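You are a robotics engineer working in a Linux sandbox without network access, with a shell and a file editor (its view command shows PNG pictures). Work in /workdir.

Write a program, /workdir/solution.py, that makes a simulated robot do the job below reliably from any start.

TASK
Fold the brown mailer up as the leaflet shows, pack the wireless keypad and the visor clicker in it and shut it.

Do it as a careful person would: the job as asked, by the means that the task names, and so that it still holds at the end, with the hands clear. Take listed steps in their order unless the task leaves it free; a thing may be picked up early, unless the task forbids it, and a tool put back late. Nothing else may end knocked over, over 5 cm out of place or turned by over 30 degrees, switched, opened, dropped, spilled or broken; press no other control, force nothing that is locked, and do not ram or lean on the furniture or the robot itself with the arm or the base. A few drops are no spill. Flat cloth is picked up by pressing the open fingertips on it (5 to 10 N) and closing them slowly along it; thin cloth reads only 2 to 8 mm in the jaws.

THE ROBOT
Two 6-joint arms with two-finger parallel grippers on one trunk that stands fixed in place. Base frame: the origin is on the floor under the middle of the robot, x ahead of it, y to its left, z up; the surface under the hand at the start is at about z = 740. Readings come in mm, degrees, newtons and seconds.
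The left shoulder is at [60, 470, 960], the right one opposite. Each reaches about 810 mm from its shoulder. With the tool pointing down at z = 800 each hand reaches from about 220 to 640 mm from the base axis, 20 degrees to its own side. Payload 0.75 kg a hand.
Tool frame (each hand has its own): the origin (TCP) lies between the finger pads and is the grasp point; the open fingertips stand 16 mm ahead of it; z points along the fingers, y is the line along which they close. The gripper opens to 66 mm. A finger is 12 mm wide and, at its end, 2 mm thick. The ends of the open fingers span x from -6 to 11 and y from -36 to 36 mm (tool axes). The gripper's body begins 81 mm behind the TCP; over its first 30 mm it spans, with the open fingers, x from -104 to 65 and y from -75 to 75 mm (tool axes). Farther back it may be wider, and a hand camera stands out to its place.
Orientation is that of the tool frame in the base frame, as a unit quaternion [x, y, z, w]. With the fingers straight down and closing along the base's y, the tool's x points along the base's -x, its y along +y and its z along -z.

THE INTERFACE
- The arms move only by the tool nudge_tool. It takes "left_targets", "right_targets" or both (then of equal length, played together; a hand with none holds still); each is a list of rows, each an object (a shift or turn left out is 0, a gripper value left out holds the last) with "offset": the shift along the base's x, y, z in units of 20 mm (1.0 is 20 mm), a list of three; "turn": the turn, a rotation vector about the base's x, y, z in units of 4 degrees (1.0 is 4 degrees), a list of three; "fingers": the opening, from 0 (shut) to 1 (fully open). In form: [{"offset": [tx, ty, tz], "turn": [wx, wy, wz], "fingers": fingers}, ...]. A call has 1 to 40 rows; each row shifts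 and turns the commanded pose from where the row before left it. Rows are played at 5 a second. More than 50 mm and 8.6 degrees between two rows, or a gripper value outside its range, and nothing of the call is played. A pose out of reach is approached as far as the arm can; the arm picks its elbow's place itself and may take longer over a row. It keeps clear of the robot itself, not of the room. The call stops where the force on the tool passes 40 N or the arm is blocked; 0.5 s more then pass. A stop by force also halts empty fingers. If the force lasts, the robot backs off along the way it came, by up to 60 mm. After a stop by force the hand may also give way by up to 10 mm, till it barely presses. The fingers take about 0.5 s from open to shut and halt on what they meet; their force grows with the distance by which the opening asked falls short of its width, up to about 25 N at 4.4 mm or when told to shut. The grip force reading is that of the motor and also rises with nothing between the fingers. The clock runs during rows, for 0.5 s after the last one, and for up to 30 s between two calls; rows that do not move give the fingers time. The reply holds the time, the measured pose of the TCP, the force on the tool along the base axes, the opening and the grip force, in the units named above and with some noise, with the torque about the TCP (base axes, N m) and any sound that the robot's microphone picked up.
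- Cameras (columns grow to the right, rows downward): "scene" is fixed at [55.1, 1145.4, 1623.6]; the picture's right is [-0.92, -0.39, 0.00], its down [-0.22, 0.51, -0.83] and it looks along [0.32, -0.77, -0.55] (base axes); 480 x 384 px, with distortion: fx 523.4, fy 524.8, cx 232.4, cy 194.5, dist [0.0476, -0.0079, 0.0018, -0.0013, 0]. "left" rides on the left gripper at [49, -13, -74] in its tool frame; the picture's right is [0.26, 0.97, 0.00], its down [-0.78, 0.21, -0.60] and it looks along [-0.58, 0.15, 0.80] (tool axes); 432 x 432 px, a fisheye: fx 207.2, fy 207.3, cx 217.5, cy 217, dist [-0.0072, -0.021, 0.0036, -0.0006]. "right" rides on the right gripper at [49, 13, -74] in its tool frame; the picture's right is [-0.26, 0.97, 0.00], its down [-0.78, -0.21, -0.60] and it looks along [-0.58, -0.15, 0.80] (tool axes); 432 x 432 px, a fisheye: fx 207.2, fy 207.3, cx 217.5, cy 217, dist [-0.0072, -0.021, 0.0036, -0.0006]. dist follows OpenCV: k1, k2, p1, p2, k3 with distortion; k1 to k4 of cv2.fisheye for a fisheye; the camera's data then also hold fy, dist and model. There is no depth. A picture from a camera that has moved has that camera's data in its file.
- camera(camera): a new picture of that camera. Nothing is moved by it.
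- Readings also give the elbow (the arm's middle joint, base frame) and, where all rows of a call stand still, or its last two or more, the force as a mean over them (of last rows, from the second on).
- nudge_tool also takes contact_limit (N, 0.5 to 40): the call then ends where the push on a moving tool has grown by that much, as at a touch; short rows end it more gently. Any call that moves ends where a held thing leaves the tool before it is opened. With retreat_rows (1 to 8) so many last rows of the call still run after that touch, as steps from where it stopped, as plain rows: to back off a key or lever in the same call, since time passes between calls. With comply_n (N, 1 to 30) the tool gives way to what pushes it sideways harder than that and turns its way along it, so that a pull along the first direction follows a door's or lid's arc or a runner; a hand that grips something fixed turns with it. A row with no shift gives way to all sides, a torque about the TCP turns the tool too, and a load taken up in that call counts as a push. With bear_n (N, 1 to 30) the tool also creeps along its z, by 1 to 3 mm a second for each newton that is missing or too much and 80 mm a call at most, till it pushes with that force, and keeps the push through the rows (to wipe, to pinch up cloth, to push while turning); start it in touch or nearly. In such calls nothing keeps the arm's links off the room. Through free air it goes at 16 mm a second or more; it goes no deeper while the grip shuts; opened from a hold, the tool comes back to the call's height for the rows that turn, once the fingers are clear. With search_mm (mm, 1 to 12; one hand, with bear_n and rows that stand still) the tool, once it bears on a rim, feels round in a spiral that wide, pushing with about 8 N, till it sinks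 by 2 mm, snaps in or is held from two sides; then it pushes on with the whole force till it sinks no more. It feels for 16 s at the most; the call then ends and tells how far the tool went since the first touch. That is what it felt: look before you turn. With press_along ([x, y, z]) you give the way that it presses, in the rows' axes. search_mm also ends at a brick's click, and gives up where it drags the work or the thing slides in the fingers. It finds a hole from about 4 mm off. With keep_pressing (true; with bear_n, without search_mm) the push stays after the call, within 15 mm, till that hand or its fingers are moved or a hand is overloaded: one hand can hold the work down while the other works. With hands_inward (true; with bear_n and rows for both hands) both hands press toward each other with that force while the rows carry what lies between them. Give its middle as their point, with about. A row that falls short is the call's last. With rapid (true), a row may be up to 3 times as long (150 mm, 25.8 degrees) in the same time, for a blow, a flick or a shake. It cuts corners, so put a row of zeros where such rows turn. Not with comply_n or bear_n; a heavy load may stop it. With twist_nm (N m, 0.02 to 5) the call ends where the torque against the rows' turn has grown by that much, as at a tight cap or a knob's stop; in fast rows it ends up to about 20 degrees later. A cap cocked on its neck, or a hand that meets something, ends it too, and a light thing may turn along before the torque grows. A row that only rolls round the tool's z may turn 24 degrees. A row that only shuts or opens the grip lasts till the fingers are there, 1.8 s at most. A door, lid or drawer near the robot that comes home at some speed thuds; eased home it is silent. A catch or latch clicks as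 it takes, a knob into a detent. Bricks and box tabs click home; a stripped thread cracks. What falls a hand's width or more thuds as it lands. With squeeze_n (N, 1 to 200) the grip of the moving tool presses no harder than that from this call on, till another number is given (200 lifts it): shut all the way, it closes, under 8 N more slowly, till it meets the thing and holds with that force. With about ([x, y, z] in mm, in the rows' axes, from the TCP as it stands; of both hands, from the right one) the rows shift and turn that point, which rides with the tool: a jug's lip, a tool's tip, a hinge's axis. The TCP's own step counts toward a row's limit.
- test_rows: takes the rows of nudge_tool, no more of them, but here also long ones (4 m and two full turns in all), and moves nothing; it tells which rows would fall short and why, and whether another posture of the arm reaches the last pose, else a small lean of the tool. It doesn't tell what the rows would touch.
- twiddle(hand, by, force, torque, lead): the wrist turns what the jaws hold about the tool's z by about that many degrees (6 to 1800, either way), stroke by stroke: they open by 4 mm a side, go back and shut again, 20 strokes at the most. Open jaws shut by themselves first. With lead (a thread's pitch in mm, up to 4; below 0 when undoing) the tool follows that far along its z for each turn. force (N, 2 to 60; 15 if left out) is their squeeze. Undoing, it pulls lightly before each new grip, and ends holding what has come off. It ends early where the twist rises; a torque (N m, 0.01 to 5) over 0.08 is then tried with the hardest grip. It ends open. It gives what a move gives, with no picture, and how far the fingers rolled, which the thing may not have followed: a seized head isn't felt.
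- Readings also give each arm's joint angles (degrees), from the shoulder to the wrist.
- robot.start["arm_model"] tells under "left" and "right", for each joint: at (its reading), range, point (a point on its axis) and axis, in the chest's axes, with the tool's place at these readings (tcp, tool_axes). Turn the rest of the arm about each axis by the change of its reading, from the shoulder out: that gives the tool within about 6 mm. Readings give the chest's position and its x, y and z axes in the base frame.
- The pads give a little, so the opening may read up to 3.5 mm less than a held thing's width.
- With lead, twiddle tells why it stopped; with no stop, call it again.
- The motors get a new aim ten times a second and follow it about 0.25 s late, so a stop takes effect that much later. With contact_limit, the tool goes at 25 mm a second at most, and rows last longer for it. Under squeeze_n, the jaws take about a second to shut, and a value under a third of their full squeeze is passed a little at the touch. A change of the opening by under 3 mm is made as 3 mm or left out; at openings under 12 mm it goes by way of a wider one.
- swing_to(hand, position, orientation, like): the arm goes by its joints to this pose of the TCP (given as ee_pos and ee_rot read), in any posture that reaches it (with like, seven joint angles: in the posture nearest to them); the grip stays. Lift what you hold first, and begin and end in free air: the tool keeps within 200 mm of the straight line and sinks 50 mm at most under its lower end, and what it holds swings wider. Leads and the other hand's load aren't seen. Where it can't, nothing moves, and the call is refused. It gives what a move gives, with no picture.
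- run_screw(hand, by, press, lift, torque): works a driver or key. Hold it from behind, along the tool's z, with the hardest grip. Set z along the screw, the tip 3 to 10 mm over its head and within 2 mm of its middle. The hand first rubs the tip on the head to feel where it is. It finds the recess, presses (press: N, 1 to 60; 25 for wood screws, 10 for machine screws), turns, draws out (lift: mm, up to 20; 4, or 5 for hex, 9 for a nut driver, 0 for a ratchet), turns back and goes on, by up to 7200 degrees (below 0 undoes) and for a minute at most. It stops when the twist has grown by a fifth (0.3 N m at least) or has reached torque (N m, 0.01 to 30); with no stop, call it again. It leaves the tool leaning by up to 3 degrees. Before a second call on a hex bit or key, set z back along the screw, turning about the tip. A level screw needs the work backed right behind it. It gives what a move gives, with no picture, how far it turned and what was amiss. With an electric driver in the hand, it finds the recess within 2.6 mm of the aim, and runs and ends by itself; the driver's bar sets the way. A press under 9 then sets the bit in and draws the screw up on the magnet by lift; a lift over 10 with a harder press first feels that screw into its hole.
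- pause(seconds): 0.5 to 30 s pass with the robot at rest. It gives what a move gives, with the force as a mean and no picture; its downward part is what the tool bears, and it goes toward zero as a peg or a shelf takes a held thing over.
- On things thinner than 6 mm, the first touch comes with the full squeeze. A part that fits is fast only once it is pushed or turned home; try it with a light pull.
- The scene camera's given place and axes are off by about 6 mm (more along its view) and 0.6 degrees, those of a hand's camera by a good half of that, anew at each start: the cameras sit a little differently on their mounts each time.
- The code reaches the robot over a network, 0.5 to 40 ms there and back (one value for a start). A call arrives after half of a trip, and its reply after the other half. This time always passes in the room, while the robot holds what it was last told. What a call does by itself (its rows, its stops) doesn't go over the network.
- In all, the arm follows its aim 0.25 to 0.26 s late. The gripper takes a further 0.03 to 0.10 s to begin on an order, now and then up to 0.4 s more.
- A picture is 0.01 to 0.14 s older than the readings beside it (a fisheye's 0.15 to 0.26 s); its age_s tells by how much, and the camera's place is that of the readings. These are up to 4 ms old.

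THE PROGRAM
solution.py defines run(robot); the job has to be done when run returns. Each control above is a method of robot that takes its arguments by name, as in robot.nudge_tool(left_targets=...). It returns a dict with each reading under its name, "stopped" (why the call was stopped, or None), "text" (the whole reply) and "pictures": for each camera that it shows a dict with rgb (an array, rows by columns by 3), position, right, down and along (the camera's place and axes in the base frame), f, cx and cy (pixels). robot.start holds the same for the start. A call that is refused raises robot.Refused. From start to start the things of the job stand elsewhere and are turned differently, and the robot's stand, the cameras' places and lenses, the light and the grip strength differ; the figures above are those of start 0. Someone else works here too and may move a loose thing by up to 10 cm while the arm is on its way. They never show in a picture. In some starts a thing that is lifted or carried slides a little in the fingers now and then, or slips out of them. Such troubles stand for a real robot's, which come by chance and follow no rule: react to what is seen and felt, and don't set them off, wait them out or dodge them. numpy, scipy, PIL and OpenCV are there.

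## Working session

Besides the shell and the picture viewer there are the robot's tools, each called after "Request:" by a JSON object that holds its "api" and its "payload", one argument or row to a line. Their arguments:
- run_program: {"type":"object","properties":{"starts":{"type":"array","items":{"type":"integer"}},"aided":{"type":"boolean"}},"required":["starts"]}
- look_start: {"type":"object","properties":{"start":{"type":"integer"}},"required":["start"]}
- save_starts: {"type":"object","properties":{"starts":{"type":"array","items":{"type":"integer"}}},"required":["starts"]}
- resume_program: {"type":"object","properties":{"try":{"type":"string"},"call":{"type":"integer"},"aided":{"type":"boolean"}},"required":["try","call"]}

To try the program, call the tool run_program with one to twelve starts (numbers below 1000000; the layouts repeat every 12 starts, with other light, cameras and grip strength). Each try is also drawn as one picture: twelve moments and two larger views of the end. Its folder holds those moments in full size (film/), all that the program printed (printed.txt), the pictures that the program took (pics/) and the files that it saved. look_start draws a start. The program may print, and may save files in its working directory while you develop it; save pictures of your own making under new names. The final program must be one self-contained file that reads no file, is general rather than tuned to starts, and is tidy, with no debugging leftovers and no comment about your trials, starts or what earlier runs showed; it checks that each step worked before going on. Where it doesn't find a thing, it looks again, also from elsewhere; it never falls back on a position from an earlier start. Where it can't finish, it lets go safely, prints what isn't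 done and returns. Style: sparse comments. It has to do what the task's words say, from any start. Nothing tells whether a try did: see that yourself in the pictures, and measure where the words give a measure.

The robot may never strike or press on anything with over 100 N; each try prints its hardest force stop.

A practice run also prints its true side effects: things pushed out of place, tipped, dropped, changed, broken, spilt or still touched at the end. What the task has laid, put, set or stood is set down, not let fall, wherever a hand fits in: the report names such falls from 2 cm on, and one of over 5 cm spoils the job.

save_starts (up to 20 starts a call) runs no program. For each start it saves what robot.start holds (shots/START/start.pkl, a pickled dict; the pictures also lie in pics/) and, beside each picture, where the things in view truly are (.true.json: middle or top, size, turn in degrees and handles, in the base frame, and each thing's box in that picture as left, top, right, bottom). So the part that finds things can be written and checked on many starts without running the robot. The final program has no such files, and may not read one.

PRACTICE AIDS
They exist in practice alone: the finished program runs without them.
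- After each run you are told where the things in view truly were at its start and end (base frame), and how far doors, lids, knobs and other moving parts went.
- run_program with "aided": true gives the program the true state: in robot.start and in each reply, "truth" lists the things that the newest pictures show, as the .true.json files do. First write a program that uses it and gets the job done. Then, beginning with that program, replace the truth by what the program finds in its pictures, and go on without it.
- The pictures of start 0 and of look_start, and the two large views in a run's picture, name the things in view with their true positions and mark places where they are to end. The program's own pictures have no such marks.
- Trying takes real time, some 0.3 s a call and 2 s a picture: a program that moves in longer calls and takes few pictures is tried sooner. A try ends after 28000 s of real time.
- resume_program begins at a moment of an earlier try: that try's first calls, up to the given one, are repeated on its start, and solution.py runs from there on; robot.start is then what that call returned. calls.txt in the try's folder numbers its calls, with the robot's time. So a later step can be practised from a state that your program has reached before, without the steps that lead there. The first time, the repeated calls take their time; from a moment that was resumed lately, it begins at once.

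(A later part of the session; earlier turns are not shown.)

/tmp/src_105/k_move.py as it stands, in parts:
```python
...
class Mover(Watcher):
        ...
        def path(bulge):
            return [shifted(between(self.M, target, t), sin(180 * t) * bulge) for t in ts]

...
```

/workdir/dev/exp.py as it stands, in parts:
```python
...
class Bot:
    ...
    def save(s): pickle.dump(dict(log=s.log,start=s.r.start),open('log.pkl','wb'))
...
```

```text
truly, parts that move: brown mailer right outer wall turns from 90 (shut) to 0 (open) degrees: -0 at the start, -0.1 to 90.4 on the way, 89.6 at the end; brown mailer right wall top turns from 90 (shut) to 0 (open) degrees: 0 at the start, 0 to 99.5 on the way, 93.2 at the end; brown mailer right front ear turns from 90 (shut) to 0 (open) degrees: -0 at the start, -74.3 to 144.6 on the way, 89.5 at the end; brown mailer right inner wall turns from 90 (shut) to 0 (open) degrees: 0 at the start, 0 to 109 on the way, 86.1 at the end; brown mailer right back ear turns from 90 (shut) to 0 (open) degrees: 0 at the start, -0.2 to 142.7 on the way, 89.5 at the end; brown mailer front wall turns from 90 (shut) to 0 (open) degrees: 0 at the start, 0 to 159.8 on the way, 89.2 at the end; brown mailer back wall turns from 90 (shut) to 0 (open) degrees: -0 at the start, -0 to 130.3 on the way, 91.2 at the end; brown mailer left wall top turns from 90 (shut) to 0 (open) degrees: 0 at the start, 0 to 99.4 on the way, 92.8 at the end
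The keypad and the clicker are packed and the mailer is shut.

start 174: the program ran to its end; ended at 619 s after 452 calls; force stops 0; side effects: none; picture: runs/105_start174/film.png
truly, at the start (base frame, mm): brown mailer middle [331.0, 96.0, 741.0], turned -111.0 degrees; wireless keypad middle [470.0, -185.0, 749.0], turned 13.0 degrees; brown mailer inside top [334.0, 94.0, 743.0], turned -111.0 degrees; visor clicker middle [436.0, 369.0, 748.0], turned 82.0 degrees; brown mailer right back ear middle [371.0, -38.0, 741.0], turned to 0.0 degrees (shut 90.0, open 0.0); brown mailer right wall top middle [275.0, -47.0, 741.0], turned to 0.0 degrees (shut 90.0, open 0.0); brown mailer right outer wall middle [288.0, -15.0, 741.0], turned to -0.0 degrees (shut 90.0, open 0.0); brown mailer right inner wall middle [263.0, -78.0, 741.0], turned to 0.0 degrees (shut 90.0, open 0.0); brown mailer right lid wing middle [456.0, -60.0, 741.0], turned to 0.0 degrees (shut 90.0, open 0.0); brown mailer back wall middle [412.0, 64.0, 741.0], turned to -0.0 degrees (shut 90.0, open 0.0); brown mailer right front ear middle [211.0, 24.0, 741.0], turned to -0.0 degrees (shut 90.0, open 0.0); brown mailer lid middle [492.0, 33.0, 741.0], turned to -0.0 degrees (shut 90.0, open 0.0); brown mailer left wall top middle [386.0, 238.0, 741.0], turned to 0.0 degrees (shut 90.0, open 0.0); brown mailer left inner wall middle [398.0, 269.0, 741.0], turned to 0.0 degrees (shut 90.0, open 0.0); brown mailer left outer wall middle [374.0, 206.0, 741.0], turned to -0.0 degrees (shut 90.0, open 0.0); brown mailer front wall middle [250.0, 127.0, 741.0], turned to 0.0 degrees (shut 90.0, open 0.0)
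truly, at the end (base frame, mm): brown mailer middle [375.0, -18.0, 742.0], turned -93.0 degrees; wireless keypad middle [546.0, -245.0, 749.0], turned -1.0 degrees; brown mailer inside top [379.0, -18.0, 743.0], turned -93.0 degrees; visor clicker middle [436.0, 369.0, 748.0], turned 82.0 degrees; brown mailer left inner wall middle [385.0, 168.0, 742.0], turned to -0.0 degrees (shut 90.0, open 0.0); brown mailer right inner wall middle [366.0, -204.0, 742.0], turned to -0.0 degrees (shut 90.0, open 0.0); brown mailer left wall top middle [383.0, 135.0, 742.0], turned to 0.6 degrees (shut 90.0, open 0.0); brown mailer right wall top middle [367.0, -170.0, 742.0], turned to 0.7 degrees (shut 90.0, open 0.0); brown mailer left outer wall middle [381.0, 101.0, 742.0], turned to 0.0 degrees (shut 90.0, open 0.0); brown mailer right outer wall middle [369.0, -137.0, 742.0], turned to 0.0 degrees (shut 90.0, open 0.0); brown mailer left front ear middle [295.0, 96.0, 742.0], turned to 0.1 degrees (shut 90.0, open 0.0); brown mailer right front ear middle [284.0, -123.0, 742.0], turned to 0.1 degrees (shut 90.0, open 0.0); brown mailer left back ear middle [467.0, 87.0, 742.0], turned to 0.1 degrees (shut 90.0, open 0.0); brown mailer right back ear middle [455.0, -132.0, 742.0], turned to 0.1 degrees (shut 90.0, open 0.0); brown mailer front wall middle [289.0, -13.0, 742.0], turned to 0.2 degrees (shut 90.0, open 0.0); brown mailer left lid wing middle [553.0, 72.0, 742.0], turned to 0.3 degrees (shut 90.0, open 0.0)
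truly, parts that move: brown mailer right back ear turns from 90 (shut) to 0 (open) degrees: 0 at the start, 0 to 0.1 on the way, 0.1 at the end; brown mailer right wall top turns from 90 (shut) to 0 (open) degrees: 0 at the start, 0 to 0.7 on the way, 0.7 at the end; brown mailer right outer wall turns from 90 (shut) to 0 (open) degrees: -0 at the start, -0.1 to 0.1 on the way, 0 at the end; brown mailer right inner wall turns from 90 (shut) to 0 (open) degrees: 0 at the start, 0 to 0 on the way, -0 at the end; brown mailer right lid wing turns from 90 (shut) to 0 (open) degrees: 0 at the start, 0 to 0.1 on the way, 0.1 at the end; brown mailer back wall turns from 90 (shut) to 0 (open) degrees: -0 at the start, -0 to -0 on the way, -0 at the end; brown mailer right front ear turns from 90 (shut) to 0 (open) degrees: -0 at the start, -0 to 0.1 on the way, 0.1 at the end; brown mailer lid turns from 90 (shut) to 0 (open) degrees: -0 at the start, -0 to -0 on the way, 0 at the end
Trying to raise the back wall: a hand is blocked
Trying to raise the back wall: a hand is blocked
Trying to raise the back wall: a hand is blocked
Trying to raise the back wall: a hand is blocked
Trying to raise the back wall: a hand is blocked
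Trying to raise the back wall: a hand is blocked
Not done: raise the back wall; raise the front wall; turn the left ears in; turn the right ears in; roll the right side wall in; roll the left side wall in; bring the box near; pack the clicker; pack the keypad; fold the left wing; fold the tuck; fold the right wing; shut the lid

start 175: the program ran to its end; ended at 1872 s after 1117 calls; force stops 0; side effects: none; picture: runs/105_start175/film.png
truly, at the start (base frame, mm): brown mailer middle [315.0, 5.0, 741.0], turned -84.0 degrees; wireless keypad middle [530.0, -281.0, 749.0], turned -144.0 degrees; brown mailer inside top [319.0, 5.0, 743.0], turned -84.0 degrees; visor clicker middle [429.0, 254.0, 748.0], turned 108.0 degrees; brown mailer left outer wall middle [303.0, 123.0, 741.0], turned to -0.0 degrees (shut 90.0, open 0.0); brown mailer left back ear middle [389.0, 123.0, 741.0], turned to 0.0 degrees (shut 90.0, open 0.0); brown mailer left wall top middle [300.0, 157.0, 741.0], turned to 0.0 degrees (shut 90.0, open 0.0); brown mailer left inner wall middle [296.0, 190.0, 741.0], turned to 0.0 degrees (shut 90.0, open 0.0); brown mailer back wall middle [401.0, 13.0, 741.0], turned to -0.0 degrees (shut 90.0, open 0.0); brown mailer left front ear middle [219.0, 106.0, 741.0], turned to -0.0 degrees (shut 90.0, open 0.0); brown mailer left lid wing middle [477.0, 121.0, 741.0], turned to 0.0 degrees (shut 90.0, open 0.0); brown mailer front wall middle [228.0, -4.0, 741.0], turned to 0.0 degrees (shut 90.0, open 0.0); brown mailer lid middle [486.0, 22.0, 741.0], turned to -0.0 degrees (shut 90.0, open 0.0); brown mailer right back ear middle [411.0, -96.0, 741.0], turned to 0.0 degrees (shut 90.0, open 0.0); brown mailer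 right outer wall middle [327.0, -114.0, 741.0], turned to -0.0 degrees (shut 90.0, open 0.0); brown mailer tuck flap middle [568.0, 30.0, 741.0], turned to -0.0 degrees (shut 90.0, open 0.0)
truly, at the end (base frame, mm): brown mailer right wall top middle [338.0, -93.0, 802.0], turned to 93.1 degrees (shut 90.0, open 0.0); brown mailer left wall top middle [337.0, 77.0, 802.0], turned to 92.9 degrees (shut 90.0, open 0.0); brown mailer right outer wall middle [338.0, -96.0, 772.0], turned to 89.6 degrees (shut 90.0, open 0.0); brown mailer left outer wall middle [337.0, 81.0, 772.0], turned to 89.6 degrees (shut 90.0, open 0.0); brown mailer right lid wing middle [339.0, -85.0, 778.0], turned to 89.0 degrees (shut 90.0, open 0.0); brown mailer left lid wing middle [337.0, 70.0, 778.0], turned to 89.0 degrees (shut 90.0, open 0.0); brown mailer right inner wall middle [338.0, -89.0, 772.0], turned to 86.3 degrees (shut 90.0, open 0.0); brown mailer left inner wall middle [337.0, 74.0, 772.0], turned to 86.4 degrees (shut 90.0, open 0.0); brown mailer lid middle [338.0, -8.0, 800.0], turned to 91.2 degrees (shut 90.0, open 0.0); brown mailer front wall middle [281.0, -8.0, 772.0], turned to 89.2 degrees (shut 90.0, open 0.0); mailer leaflet middle [659.0, 360.0, 873.0], turned -89.0 degrees
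truly, parts that move: brown mailer left outer wall turns from 90 (shut) to 0 (open) degrees: -0 at the start, -0.1 to 90.4 on the way, 89.6 at the end; brown mailer left back ear turns from 90 (shut) to 0 (open) degrees: 0 at the start, -0.1 to 143.6 on the way, 89.5 at the end; brown mailer left wall top turns from 90 (shut) to 0 (open) degrees: 0 at the start, 0 to 99.4 on the way, 92.9 at the end; brown mailer left inner wall turns from 90 (shut) to 0 (open) degrees: 0 at the start, -0.1 to 106.9 on the way, 86.4 at the end; brown mailer back wall turns from 90 (shut) to 0 (open) degrees: -0 at the start, -0 to 132.6 on the way, 91.2 at the end; brown mailer left front ear turns from 90 (shut) to 0 (open) degrees: -0 at the start, -74.9 to 143.2 on the way, 89.5 at the end; brown mailer left lid wing turns from 90 (shut) to 0 (open) degrees: 0 at the start, 0 to 147.1 on the way, 89 at the end; brown mailer front wall turns from 90 (shut) to 0 (open) degrees: 0 at the start, 0 to 160 on the way, 89.2 at the end
The keypad and the clicker are packed and the mailer is shut.

start 176: the program ran to its end; ended at 2227 s after 1361 calls; force stops 0; side effects: none; picture: runs/105_start176/film.png
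truly, at the start (base frame, mm): brown mailer middle [326.0, 230.0, 741.0], turned -111.0 degrees; wireless keypad middle [424.0, -112.0, 749.0], turned -139.0 degrees; brown mailer inside top [330.0, 228.0, 743.0], turned -111.0 degrees; visor clicker middle [478.0, 490.0, 748.0], turned -10.0 degrees; brown mailer right inner wall middle [260.0, 56.0, 741.0], turned to 0.0 degrees (shut 90.0, open 0.0); brown mailer right wall top middle [272.0, 87.0, 741.0], turned to 0.0 degrees (shut 90.0, open 0.0); brown mailer right outer wall middle [284.0, 118.0, 741.0], turned to -0.0 degrees (shut 90.0, open 0.0); brown mailer right back ear middle [367.0, 96.0, 741.0], turned to 0.0 degrees (shut 90.0, open 0.0); brown mailer left inner wall middle [393.0, 404.0, 741.0], turned to 0.0 degrees (shut 90.0, open 0.0); brown mailer left wall top middle [381.0, 372.0, 741.0], turned to 0.0 degrees (shut 90.0, open 0.0); brown mailer left outer wall middle [369.0, 341.0, 741.0], turned to -0.0 degrees (shut 90.0, open 0.0); brown mailer right front ear middle [207.0, 158.0, 741.0], turned to -0.0 degrees (shut 90.0, open 0.0); brown mailer right lid wing middle [453.0, 75.0, 741.0], turned to 0.0 degrees (shut 90.0, open 0.0); brown mailer left front ear middle [286.0, 363.0, 741.0], turned to -0.0 degrees (shut 90.0, open 0.0); brown mailer left back ear middle [446.0, 302.0, 741.0], turned to 0.0 degrees (shut 90.0, open 0.0); brown mailer back wall middle [408.0, 199.0, 741.0], turned to -0.0 degrees (shut 90.0, open 0.0)
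truly, at the end (base frame, mm): brown mailer left wall top middle [340.0, 82.0, 802.0], turned to 92.9 degrees (shut 90.0, open 0.0); brown mailer right wall top middle [339.0, -88.0, 802.0], turned to 92.3 degrees (shut 90.0, open 0.0); brown mailer left outer wall middle [340.0, 85.0, 772.0], turned to 89.6 degrees (shut 90.0, open 0.0); brown mailer left lid wing middle [340.0, 74.0, 778.0], turned to 89.6 degrees (shut 90.0, open 0.0); brown mailer left inner wall middle [340.0, 78.0, 772.0], turned to 86.4 degrees (shut 90.0, open 0.0); brown mailer right outer wall middle [339.0, -92.0, 772.0], turned to 89.6 degrees (shut 90.0, open 0.0); brown mailer right lid wing middle [339.0, -81.0, 778.0], turned to 89.0 degrees (shut 90.0, open 0.0); brown mailer right inner wall middle [339.0, -85.0, 772.0], turned to 87.0 degrees (shut 90.0, open 0.0); brown mailer lid middle [340.0, -3.0, 800.0], turned to 91.2 degrees (shut 90.0, open 0.0); brown mailer front wall middle [282.0, -3.0, 772.0], turned to 89.2 degrees (shut 90.0, open 0.0); brown mailer back wall middle [395.0, -4.0, 772.0], turned to 91.2 degrees (shut 90.0, open 0.0)
truly, parts that move: brown mailer right inner wall turns from 90 (shut) to 0 (open) degrees: 0 at the start, 0 to 111.2 on the way, 87 at the end; brown mailer right wall top turns from 90 (shut) to 0 (open) degrees: 0 at the start, -0.1 to 99.2 on the way, 92.3 at the end; brown mailer right outer wall turns from 90 (shut) to 0 (open) degrees: -0 at the start, -0.1 to 90.4 on the way, 89.6 at the end; brown mailer right back ear turns from 90 (shut) to 0 (open) degrees: 0 at the start, -0.1 to 143.4 on the way, 89.5 at the end; brown mailer left inner wall turns from 90 (shut) to 0 (open) degrees: 0 at the start, -0.1 to 105.4 on the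 way, 86.4 at the end; brown mailer left wall top turns from 90 (shut) to 0 (open) degrees: 0 at the start, 0 to 99.4 on the way, 92.9 at the end; brown mailer left outer wall turns from 90 (shut) to 0 (open) degrees: -0 at the start, -0.1 to 90.4 on the way, 89.6 at the end; brown mailer right front ear turns from 90 (shut) to 0 (open) degrees: -0 at the start, -74.9 to 148.1 on the way, 89.5 at the end
Trying to raise the back wall: a hand is blocked
Trying to raise the back wall: a hand is blocked
Trying to raise the back wall: the mailer has slipped
Trying to raise the back wall: a hand is blocked
Trying to raise the back wall: a hand is blocked
The keypad and the clicker are packed and the mailer is shut.

start 177: the program ran to its end; ended at 2489 s after 1601 calls; force stops 0; side effects: none; picture: runs/105_start177/film.png
truly, at the start (base frame, mm): brown mailer middle [309.0, 34.0, 741.0], turned -94.0 degrees; wireless keypad middle [499.0, -308.0, 749.0], turned -143.0 degrees; brown mailer inside top [313.0, 33.0, 743.0], turned -94.0 degrees; visor clicker middle [303.0, 350.0, 748.0], turned 119.0 degrees; brown mailer left outer wall middle [319.0, 152.0, 741.0], turned to -0.0 degrees (shut 90.0, open 0.0); brown mailer left wall top middle [321.0, 186.0, 741.0], turned to 0.0 degrees (shut 90.0, open 0.0); brown mailer left back ear middle [403.0, 137.0, 741.0], turned to 0.0 degrees (shut 90.0, open 0.0); brown mailer left inner wall middle [324.0, 219.0, 741.0], turned to 0.0 degrees (shut 90.0, open 0.0); brown mailer left front ear middle [233.0, 150.0, 741.0], turned to -0.0 degrees (shut 90.0, open 0.0); brown mailer right inner wall middle [295.0, -152.0, 741.0], turned to 0.0 degrees (shut 90.0, open 0.0); brown mailer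 right wall top middle [298.0, -119.0, 741.0], turned to 0.0 degrees (shut 90.0, open 0.0); brown mailer right outer wall middle [300.0, -85.0, 741.0], turned to -0.0 degrees (shut 90.0, open 0.0); brown mailer back wall middle [396.0, 27.0, 741.0], turned to -0.0 degrees (shut 90.0, open 0.0); brown mailer right back ear middle [386.0, -83.0, 741.0], turned to 0.0 degrees (shut 90.0, open 0.0); brown mailer front wall middle [223.0, 40.0, 741.0], turned to 0.0 degrees (shut 90.0, open 0.0); brown mailer left lid wing middle [490.0, 119.0, 741.0], turned to 0.0 degrees (shut 90.0, open 0.0)
truly, at the end (base frame, mm): brown mailer left wall top middle [342.0, 82.0, 802.0], turned to 93.1 degrees (shut 90.0, open 0.0); brown mailer right wall top middle [339.0, -88.0, 802.0], turned to 93.5 degrees (shut 90.0, open 0.0); brown mailer left outer wall middle [342.0, 85.0, 772.0], turned to 89.6 degrees (shut 90.0, open 0.0); brown mailer right outer wall middle [339.0, -92.0, 772.0], turned to 89.6 degrees (shut 90.0, open 0.0); brown mailer left lid wing middle [342.0, 74.0, 778.0], turned to 89.8 degrees (shut 90.0, open 0.0); brown mailer right lid wing middle [340.0, -81.0, 778.0], turned to 89.0 degrees (shut 90.0, open 0.0); brown mailer left inner wall middle [342.0, 78.0, 772.0], turned to 86.3 degrees (shut 90.0, open 0.0); brown mailer right inner wall middle [339.0, -85.0, 772.0], turned to 85.9 degrees (shut 90.0, open 0.0); brown mailer lid middle [341.0, -3.0, 800.0], turned to 91.3 degrees (shut 90.0, open 0.0); brown mailer front wall middle [284.0, -2.0, 772.0], turned to 89.2 degrees (shut 90.0, open 0.0); brown mailer back wall middle [396.0, -4.0, 772.0], turned to 91.2 degrees (shut 90.0, open 0.0); mailer leaflet middle [654.0, 365.0, 873.0], turned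 -90.0 degrees
truly, parts that move: brown mailer left outer wall turns from 90 (shut) to 0 (open) degrees: -0 at the start, -0.1 to 90.4 on the way, 89.6 at the end; brown mailer left wall top turns from 90 (shut) to 0 (open) degrees: 0 at the start, 0 to 99.6 on the way, 93.1 at the end; brown mailer left back ear turns from 90 (shut) to 0 (open) degrees: 0 at the start, -0.1 to 146.3 on the way, 89.5 at the end; brown mailer left inner wall turns from 90 (shut) to 0 (open) degrees: 0 at the start, -0.1 to 111.9 on the way, 86.3 at the end; brown mailer left front ear turns from 90 (shut) to 0 (open) degrees: -0 at the start, -73.6 to 139.8 on the way, 89.5 at the end; brown mailer right inner wall turns from 90 (shut) to 0 (open) degrees: 0 at the start, -0.1 to 100.2 on the way, 85.9 at the end; brown mailer right wall top turns from 90 (shut) to 0 (open) degrees: 0 at the start, 0 to 98.1 on the way, 93.5 at the end; brown mailer right outer wall turns from 90 (shut) to 0 (open) degrees: -0 at the start, -0.2 to 90.4 on the way, 89.6 at the end
Trying to raise the back wall: the mailer has slipped
Trying to raise the back wall: the mailer has slipped
Trying to raise the back wall: the mailer has slipped
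Trying to raise the back wall: the mailer has slipped
Trying to raise the back wall: the mailer has slipped
The keypad and the clicker are packed and the mailer is shut.

start 178: the program ran to its end; ended at 2154 s after 1363 calls; force stops 0; side effects: none; picture: runs/105_start178/film.png
truly, at the start (base frame, mm): brown mailer middle [442.0, -7.0, 741.0], turned -145.0 degrees; wireless keypad middle [355.0, -295.0, 749.0], turned -79.0 degrees; brown mailer inside top [444.0, -11.0, 743.0], turned -145.0 degrees; visor clicker middle [677.0, 215.0, 748.0], turned -93.0 degrees; brown mailer right back ear middle [402.0, -141.0, 741.0], turned to 0.0 degrees (shut 90.0, open 0.0); brown mailer right lid wing middle [461.0, -206.0, 741.0], turned to 0.0 degrees (shut 90.0, open 0.0); brown mailer right inner wall middle [290.0, -115.0, 741.0], turned to 0.0 degrees (shut 90.0, open 0.0); brown mailer right wall top middle [317.0, -96.0, 741.0], turned to 0.0 degrees (shut 90.0, open 0.0); brown mailer right outer wall middle [345.0, -77.0, 741.0], turned to -0.0 degrees (shut 90.0, open 0.0); brown mailer back wall middle [492.0, -78.0, 741.0], turned to -0.0 degrees (shut 90.0, open 0.0); brown mailer lid middle [542.0, -148.0, 741.0], turned to -0.0 degrees (shut 90.0, open 0.0); brown mailer right front ear middle [303.0, -1.0, 741.0], turned to -0.0 degrees (shut 90.0, open 0.0); brown mailer tuck flap middle [589.0, -214.0, 741.0], turned to -0.0 degrees (shut 90.0, open 0.0); brown mailer front wall middle [392.0, 63.0, 741.0], turned to 0.0 degrees (shut 90.0, open 0.0); brown mailer left lid wing middle [623.0, -91.0, 741.0], turned to 0.0 degrees (shut 90.0, open 0.0); brown mailer left back ear middle [581.0, -13.0, 741.0], turned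 to 0.0 degrees (shut 90.0, open 0.0)
truly, at the end (base frame, mm): brown mailer right wall top middle [392.0, -122.0, 802.0], turned to 93.3 degrees (shut 90.0, open 0.0); brown mailer left wall top middle [390.0, 49.0, 802.0], turned to 93.0 degrees (shut 90.0, open 0.0); brown mailer right outer wall middle [392.0, -125.0, 772.0], turned to 89.6 degrees (shut 90.0, open 0.0); brown mailer right lid wing middle [392.0, -114.0, 778.0], turned to 89.0 degrees (shut 90.0, open 0.0); brown mailer right inner wall middle [392.0, -118.0, 772.0], turned to 86.0 degrees (shut 90.0, open 0.0); brown mailer left outer wall middle [390.0, 52.0, 772.0], turned to 89.6 degrees (shut 90.0, open 0.0); brown mailer left lid wing middle [391.0, 41.0, 778.0], turned to 89.0 degrees (shut 90.0, open 0.0); brown mailer left inner wall middle [390.0, 45.0, 772.0], turned to 86.3 degrees (shut 90.0, open 0.0); brown mailer lid middle [391.0, -37.0, 800.0], turned to 91.4 degrees (shut 90.0, open 0.0); brown mailer front wall middle [334.0, -37.0, 772.0], turned to 89.4 degrees (shut 90.0, open 0.0); brown mailer back wall middle [447.0, -36.0, 772.0], turned to 91.0 degrees (shut 90.0, open 0.0)
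truly, parts that move: brown mailer right back ear turns from 90 (shut) to 0 (open) degrees: 0 at the start, -0.1 to 140.6 on the way, 89.5 at the end; brown mailer right lid wing turns from 90 (shut) to 0 (open) degrees: 0 at the start, -9.1 to 147.5 on the way, 89 at the end; brown mailer right inner wall turns from 90 (shut) to 0 (open) degrees: 0 at the start, -0.1 to 99.6 on the way, 86 at the end; brown mailer right wall top turns from 90 (shut) to 0 (open) degrees: 0 at the start, -1.6 to 98.3 on the way, 93.3 at the end; brown mailer right outer wall turns from 90 (shut) to 0 (open) degrees: -0 at the start, -0.9 to 90.4 on the way, 89.6 at the end; brown mailer back wall turns from 90 (shut) to 0 (open) degrees: -0 at the start, -0 to 134.4 on the way, 91 at the end; brown mailer lid turns from 90 (shut) to 0 (open) degrees: -0 at the start, -4 to 91.4 on the way, 91.4 at the end; brown mailer right front ear turns from 90 (shut) to 0 (open) degrees: -0 at the start, -73.5 to 146.9 on the way, 89.5 at the end
Trying to raise the back wall: the mailer has slipped
Trying to raise the back wall: the back wall does not stay up
The keypad and the clicker are packed and the mailer is shut.

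start 179: the program ran to its end; ended at 2012 s after 1158 calls; force stops 0; side effects: none; picture: runs/105_start179/film.png
truly, at the start (base frame, mm): brown mailer middle [240.0, 119.0, 741.0], turned -88.0 degrees; wireless keypad middle [450.0, -162.0, 749.0], turned 43.0 degrees; brown mailer inside top [244.0, 120.0, 743.0], turned -88.0 degrees; visor clicker middle [347.0, 335.0, 748.0], turned 41.0 degrees; brown mailer right back ear middle [330.0, 13.0, 741.0], turned to 0.0 degrees (shut 90.0, open 0.0); brown mailer right outer wall middle [245.0, 0.0, 742.0], turned to 0.0 degrees (shut 90.0, open 0.0); brown mailer right wall top middle [246.0, -33.0, 742.0], turned to -0.0 degrees (shut 90.0, open 0.0); brown mailer right inner wall middle [247.0, -67.0, 742.0], turned to 0.0 degrees (shut 90.0, open 0.0); mailer leaflet middle [554.0, 415.0, 873.0], turned -90.0 degrees; brown mailer back wall middle [327.0, 123.0, 741.0], turned to 0.0 degrees (shut 90.0, open 0.0); brown mailer right lid wing middle [417.0, 27.0, 742.0], turned to 0.0 degrees (shut 90.0, open 0.0); brown mailer right front ear middle [159.0, 6.0, 742.0], turned to 0.0 degrees (shut 90.0, open 0.0); brown mailer lid middle [412.0, 126.0, 742.0], turned to 0.0 degrees (shut 90.0, open 0.0); brown mailer front wall middle [153.0, 116.0, 741.0], turned to -0.0 degrees (shut 90.0, open 0.0); brown mailer left back ear middle [321.0, 232.0, 742.0], turned to 0.0 degrees (shut 90.0, open 0.0); brown mailer left lid wing middle [409.0, 225.0, 742.0], turned to 0.0 degrees (shut 90.0, open 0.0)
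truly, at the end (base frame, mm): brown mailer right wall top middle [322.0, -127.0, 802.0], turned to 92.4 degrees (shut 90.0, open 0.0); brown mailer left wall top middle [322.0, 44.0, 802.0], turned to 93.5 degrees (shut 90.0, open 0.0); brown mailer right outer wall middle [322.0, -130.0, 772.0], turned to 89.6 degrees (shut 90.0, open 0.0); brown mailer left outer wall middle [322.0, 47.0, 772.0], turned to 89.6 degrees (shut 90.0, open 0.0); brown mailer right lid wing middle [323.0, -118.0, 778.0], turned to 90.0 degrees (shut 90.0, open 0.0); brown mailer right inner wall middle [322.0, -123.0, 772.0], turned to 86.9 degrees (shut 90.0, open 0.0); brown mailer left lid wing middle [323.0, 36.0, 778.0], turned to 89.1 degrees (shut 90.0, open 0.0); brown mailer left inner wall middle [322.0, 40.0, 772.0], turned to 85.8 degrees (shut 90.0, open 0.0); brown mailer lid middle [322.0, -41.0, 800.0], turned to 91.4 degrees (shut 90.0, open 0.0); brown mailer front wall middle [265.0, -42.0, 772.0], turned to 89.4 degrees (shut 90.0, open 0.0); mailer leaflet middle [554.0, 415.0, 873.0], turned -90.0 degrees
truly, parts that move: brown mailer right back ear turns from 90 (shut) to 0 (open) degrees: 0 at the start, -0.2 to 145.3 on the way, 89.5 at the end; brown mailer right outer wall turns from 90 (shut) to 0 (open) degrees: 0 at the start, -1.6 to 90.4 on the way, 89.6 at the end; brown mailer right wall top turns from 90 (shut) to 0 (open) degrees: -0 at the start, -0 to 99.4 on the way, 92.4 at the end; brown mailer right inner wall turns from 90 (shut) to 0 (open) degrees: 0 at the start, 0 to 110.1 on the way, 86.9 at the end; brown mailer back wall turns from 90 (shut) to 0 (open) degrees: 0 at the start, 0 to 126.9 on the way, 91 at the end; brown mailer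 right lid wing turns from 90 (shut) to 0 (open) degrees: 0 at the start, -1.4 to 151.7 on the way, 90 at the end; brown mailer right front ear turns from 90 (shut) to 0 (open) degrees: 0 at the start, -74.7 to 148.3 on the way, 89.5 at the end; brown mailer lid turns from 90 (shut) to 0 (open) degrees: 0 at the start, -3.7 to 91.5 on the way, 91.4 at the end
The keypad and the clicker are packed and the mailer is shut.
```

```bash
cd /workdir && python3 - <<'E'
from PIL import Image,ImageDraw
import glob,os
S=(320,256);im=Image.new('RGB',(S[0]*6,S[1]*4))
for i,s in enumerate(range(168,180)):
    f=sorted(glob.glob(f'/workdir/runs/105_start{s}/film/*.png'))
    for j,g in enumerate((f[-3],f[-1])):
        x=Image.open(g).convert('RGB').resize(S);ImageDraw.Draw(x).text((3,3),f'{s} {os.path.basename(g)}',fill='yellow')
        im.paste(x,(S[0]*((i%3)*2+j),S[1]*(i//3)))
im.save('/workdir/v/b.png')
E
tail -n 75 runs/105_start174/calls.txt | awk '{printf "%s:%s:%s ", $1,$2,substr($4,1,3)}'
```

```text
378:524.0:cam 379:524.1:cam 380:530.5:nud 381:531.3:swi 382:533.0:nud 383:534.4:nud 384:535.1:swi 385:538.4:nud 386:538.4:cam 387:541.7:nud 388:541.7:cam 389:541.7:cam 390:541.7:cam 391:544.8:nud 392:547.2:nud 393:548.5:nud 394:549.4:nud 395:550.3:nud 396:551.0:nud 397:551.8:nud 398:552.5:nud 399:553.2:nud 400:553.9:nud 401:555.0:nud 402:556.7:nud 403:559.3:nud 404:560.6:nud 405:561.4:nud 406:562.1:nud 407:562.8:nud 408:563.5:nud 409:564.2:nud 410:565.3:nud 411:567.0:nud 412:568.2:nud 413:569.3:nud 414:570.4:nud 415:571.7:nud 416:572.8:nud 417:574.1:nud 418:577.0:nud 419:578.7:nud 420:581.5:nud 421:583.6:nud 422:583.6:cam 423:583.7:cam 424:583.7:cam 425:585.8:nud 426:589.7:nud 427:591.0:nud 428:591.9:nud 429:592.8:nud 430:593.5:nud 431:594.3:nud 432:595.0:nud 433:595.7:nud 434:596.4:nud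 435:597.3:nud 436:598.4:nud 437:599.7:nud 438:601.7:nud 439:601.7:cam 440:601.7:cam 441:601.7:cam 442:608.1:nud 443:609.0:swi 444:610.7:nud 445:611.8:nud 446:612.5:swi 447:615.8:nud 448:615.8:cam 449:619.1:nud 450:619.1:cam 451:619.1:cam 452:619.1:cam 
```

View /workdir/v/b.png

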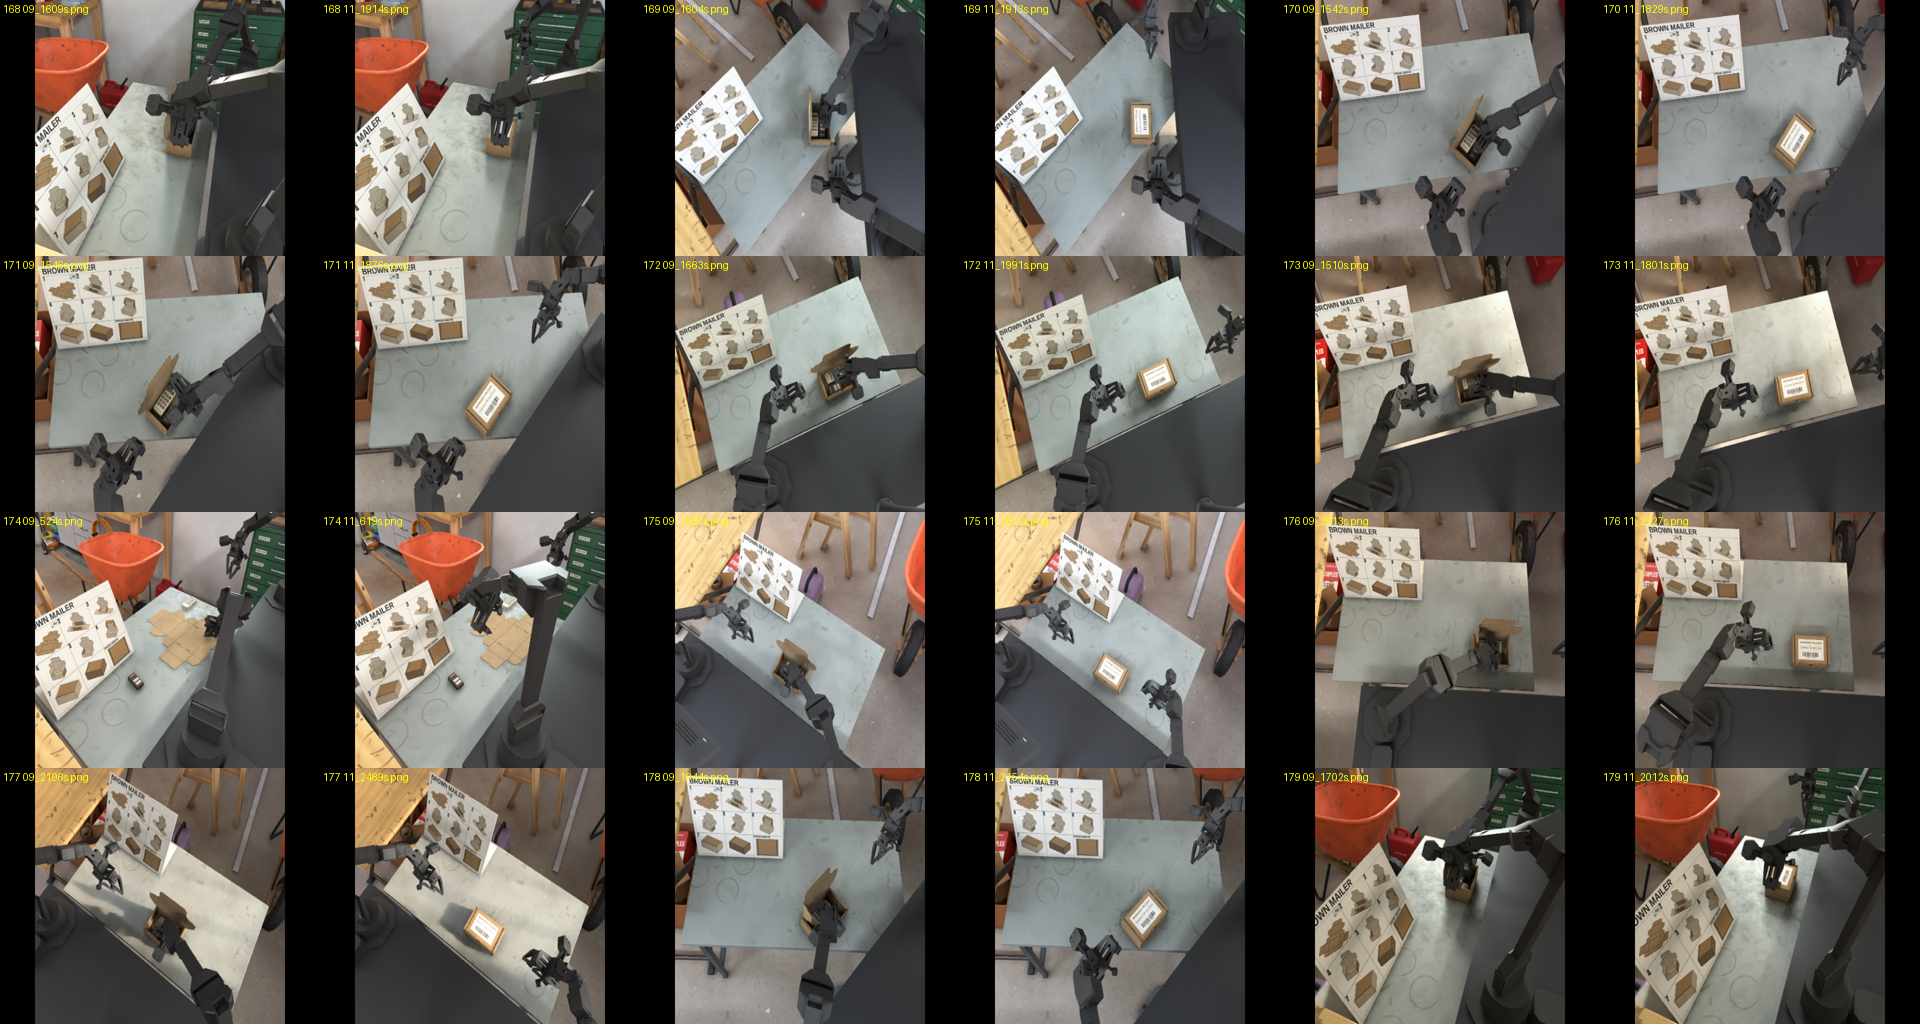

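```bash
cd /workdir && cp /tmp/src_102/*.py src/ && python3 dev/final.py && cmp solution.py runs/102_start156/solution.py && echo "identical to the version run on 156-167"; python3 -m py_compile solution.py && echo compiles; grep -n "DEV\|truth\|open(\|pickle\|import os\|imread\|imwrite" solution.py; grep -n "print(" solution.py; grep -n "#" solution.py | grep -i "trial\|earlier\|start [0-9]\|run [0-9]"; tail -3 solution.py
```

```text
lines 2592 longest 139 over 140: 0
identical to the version run on 156-167
compiles
1926:                    print("The mailer stays where it is:", trouble)
2560:                print("Looking again:", trouble)
2577:                print(f"Trying to {what}: {trouble}")
2586:            print("Not done:", "; ".join(what for what, *_ in steps))
2588:            print("The keypad and the clicker are packed and the mailer is shut.")

def run(robot):
    Job(Hands(robot)).work()
```

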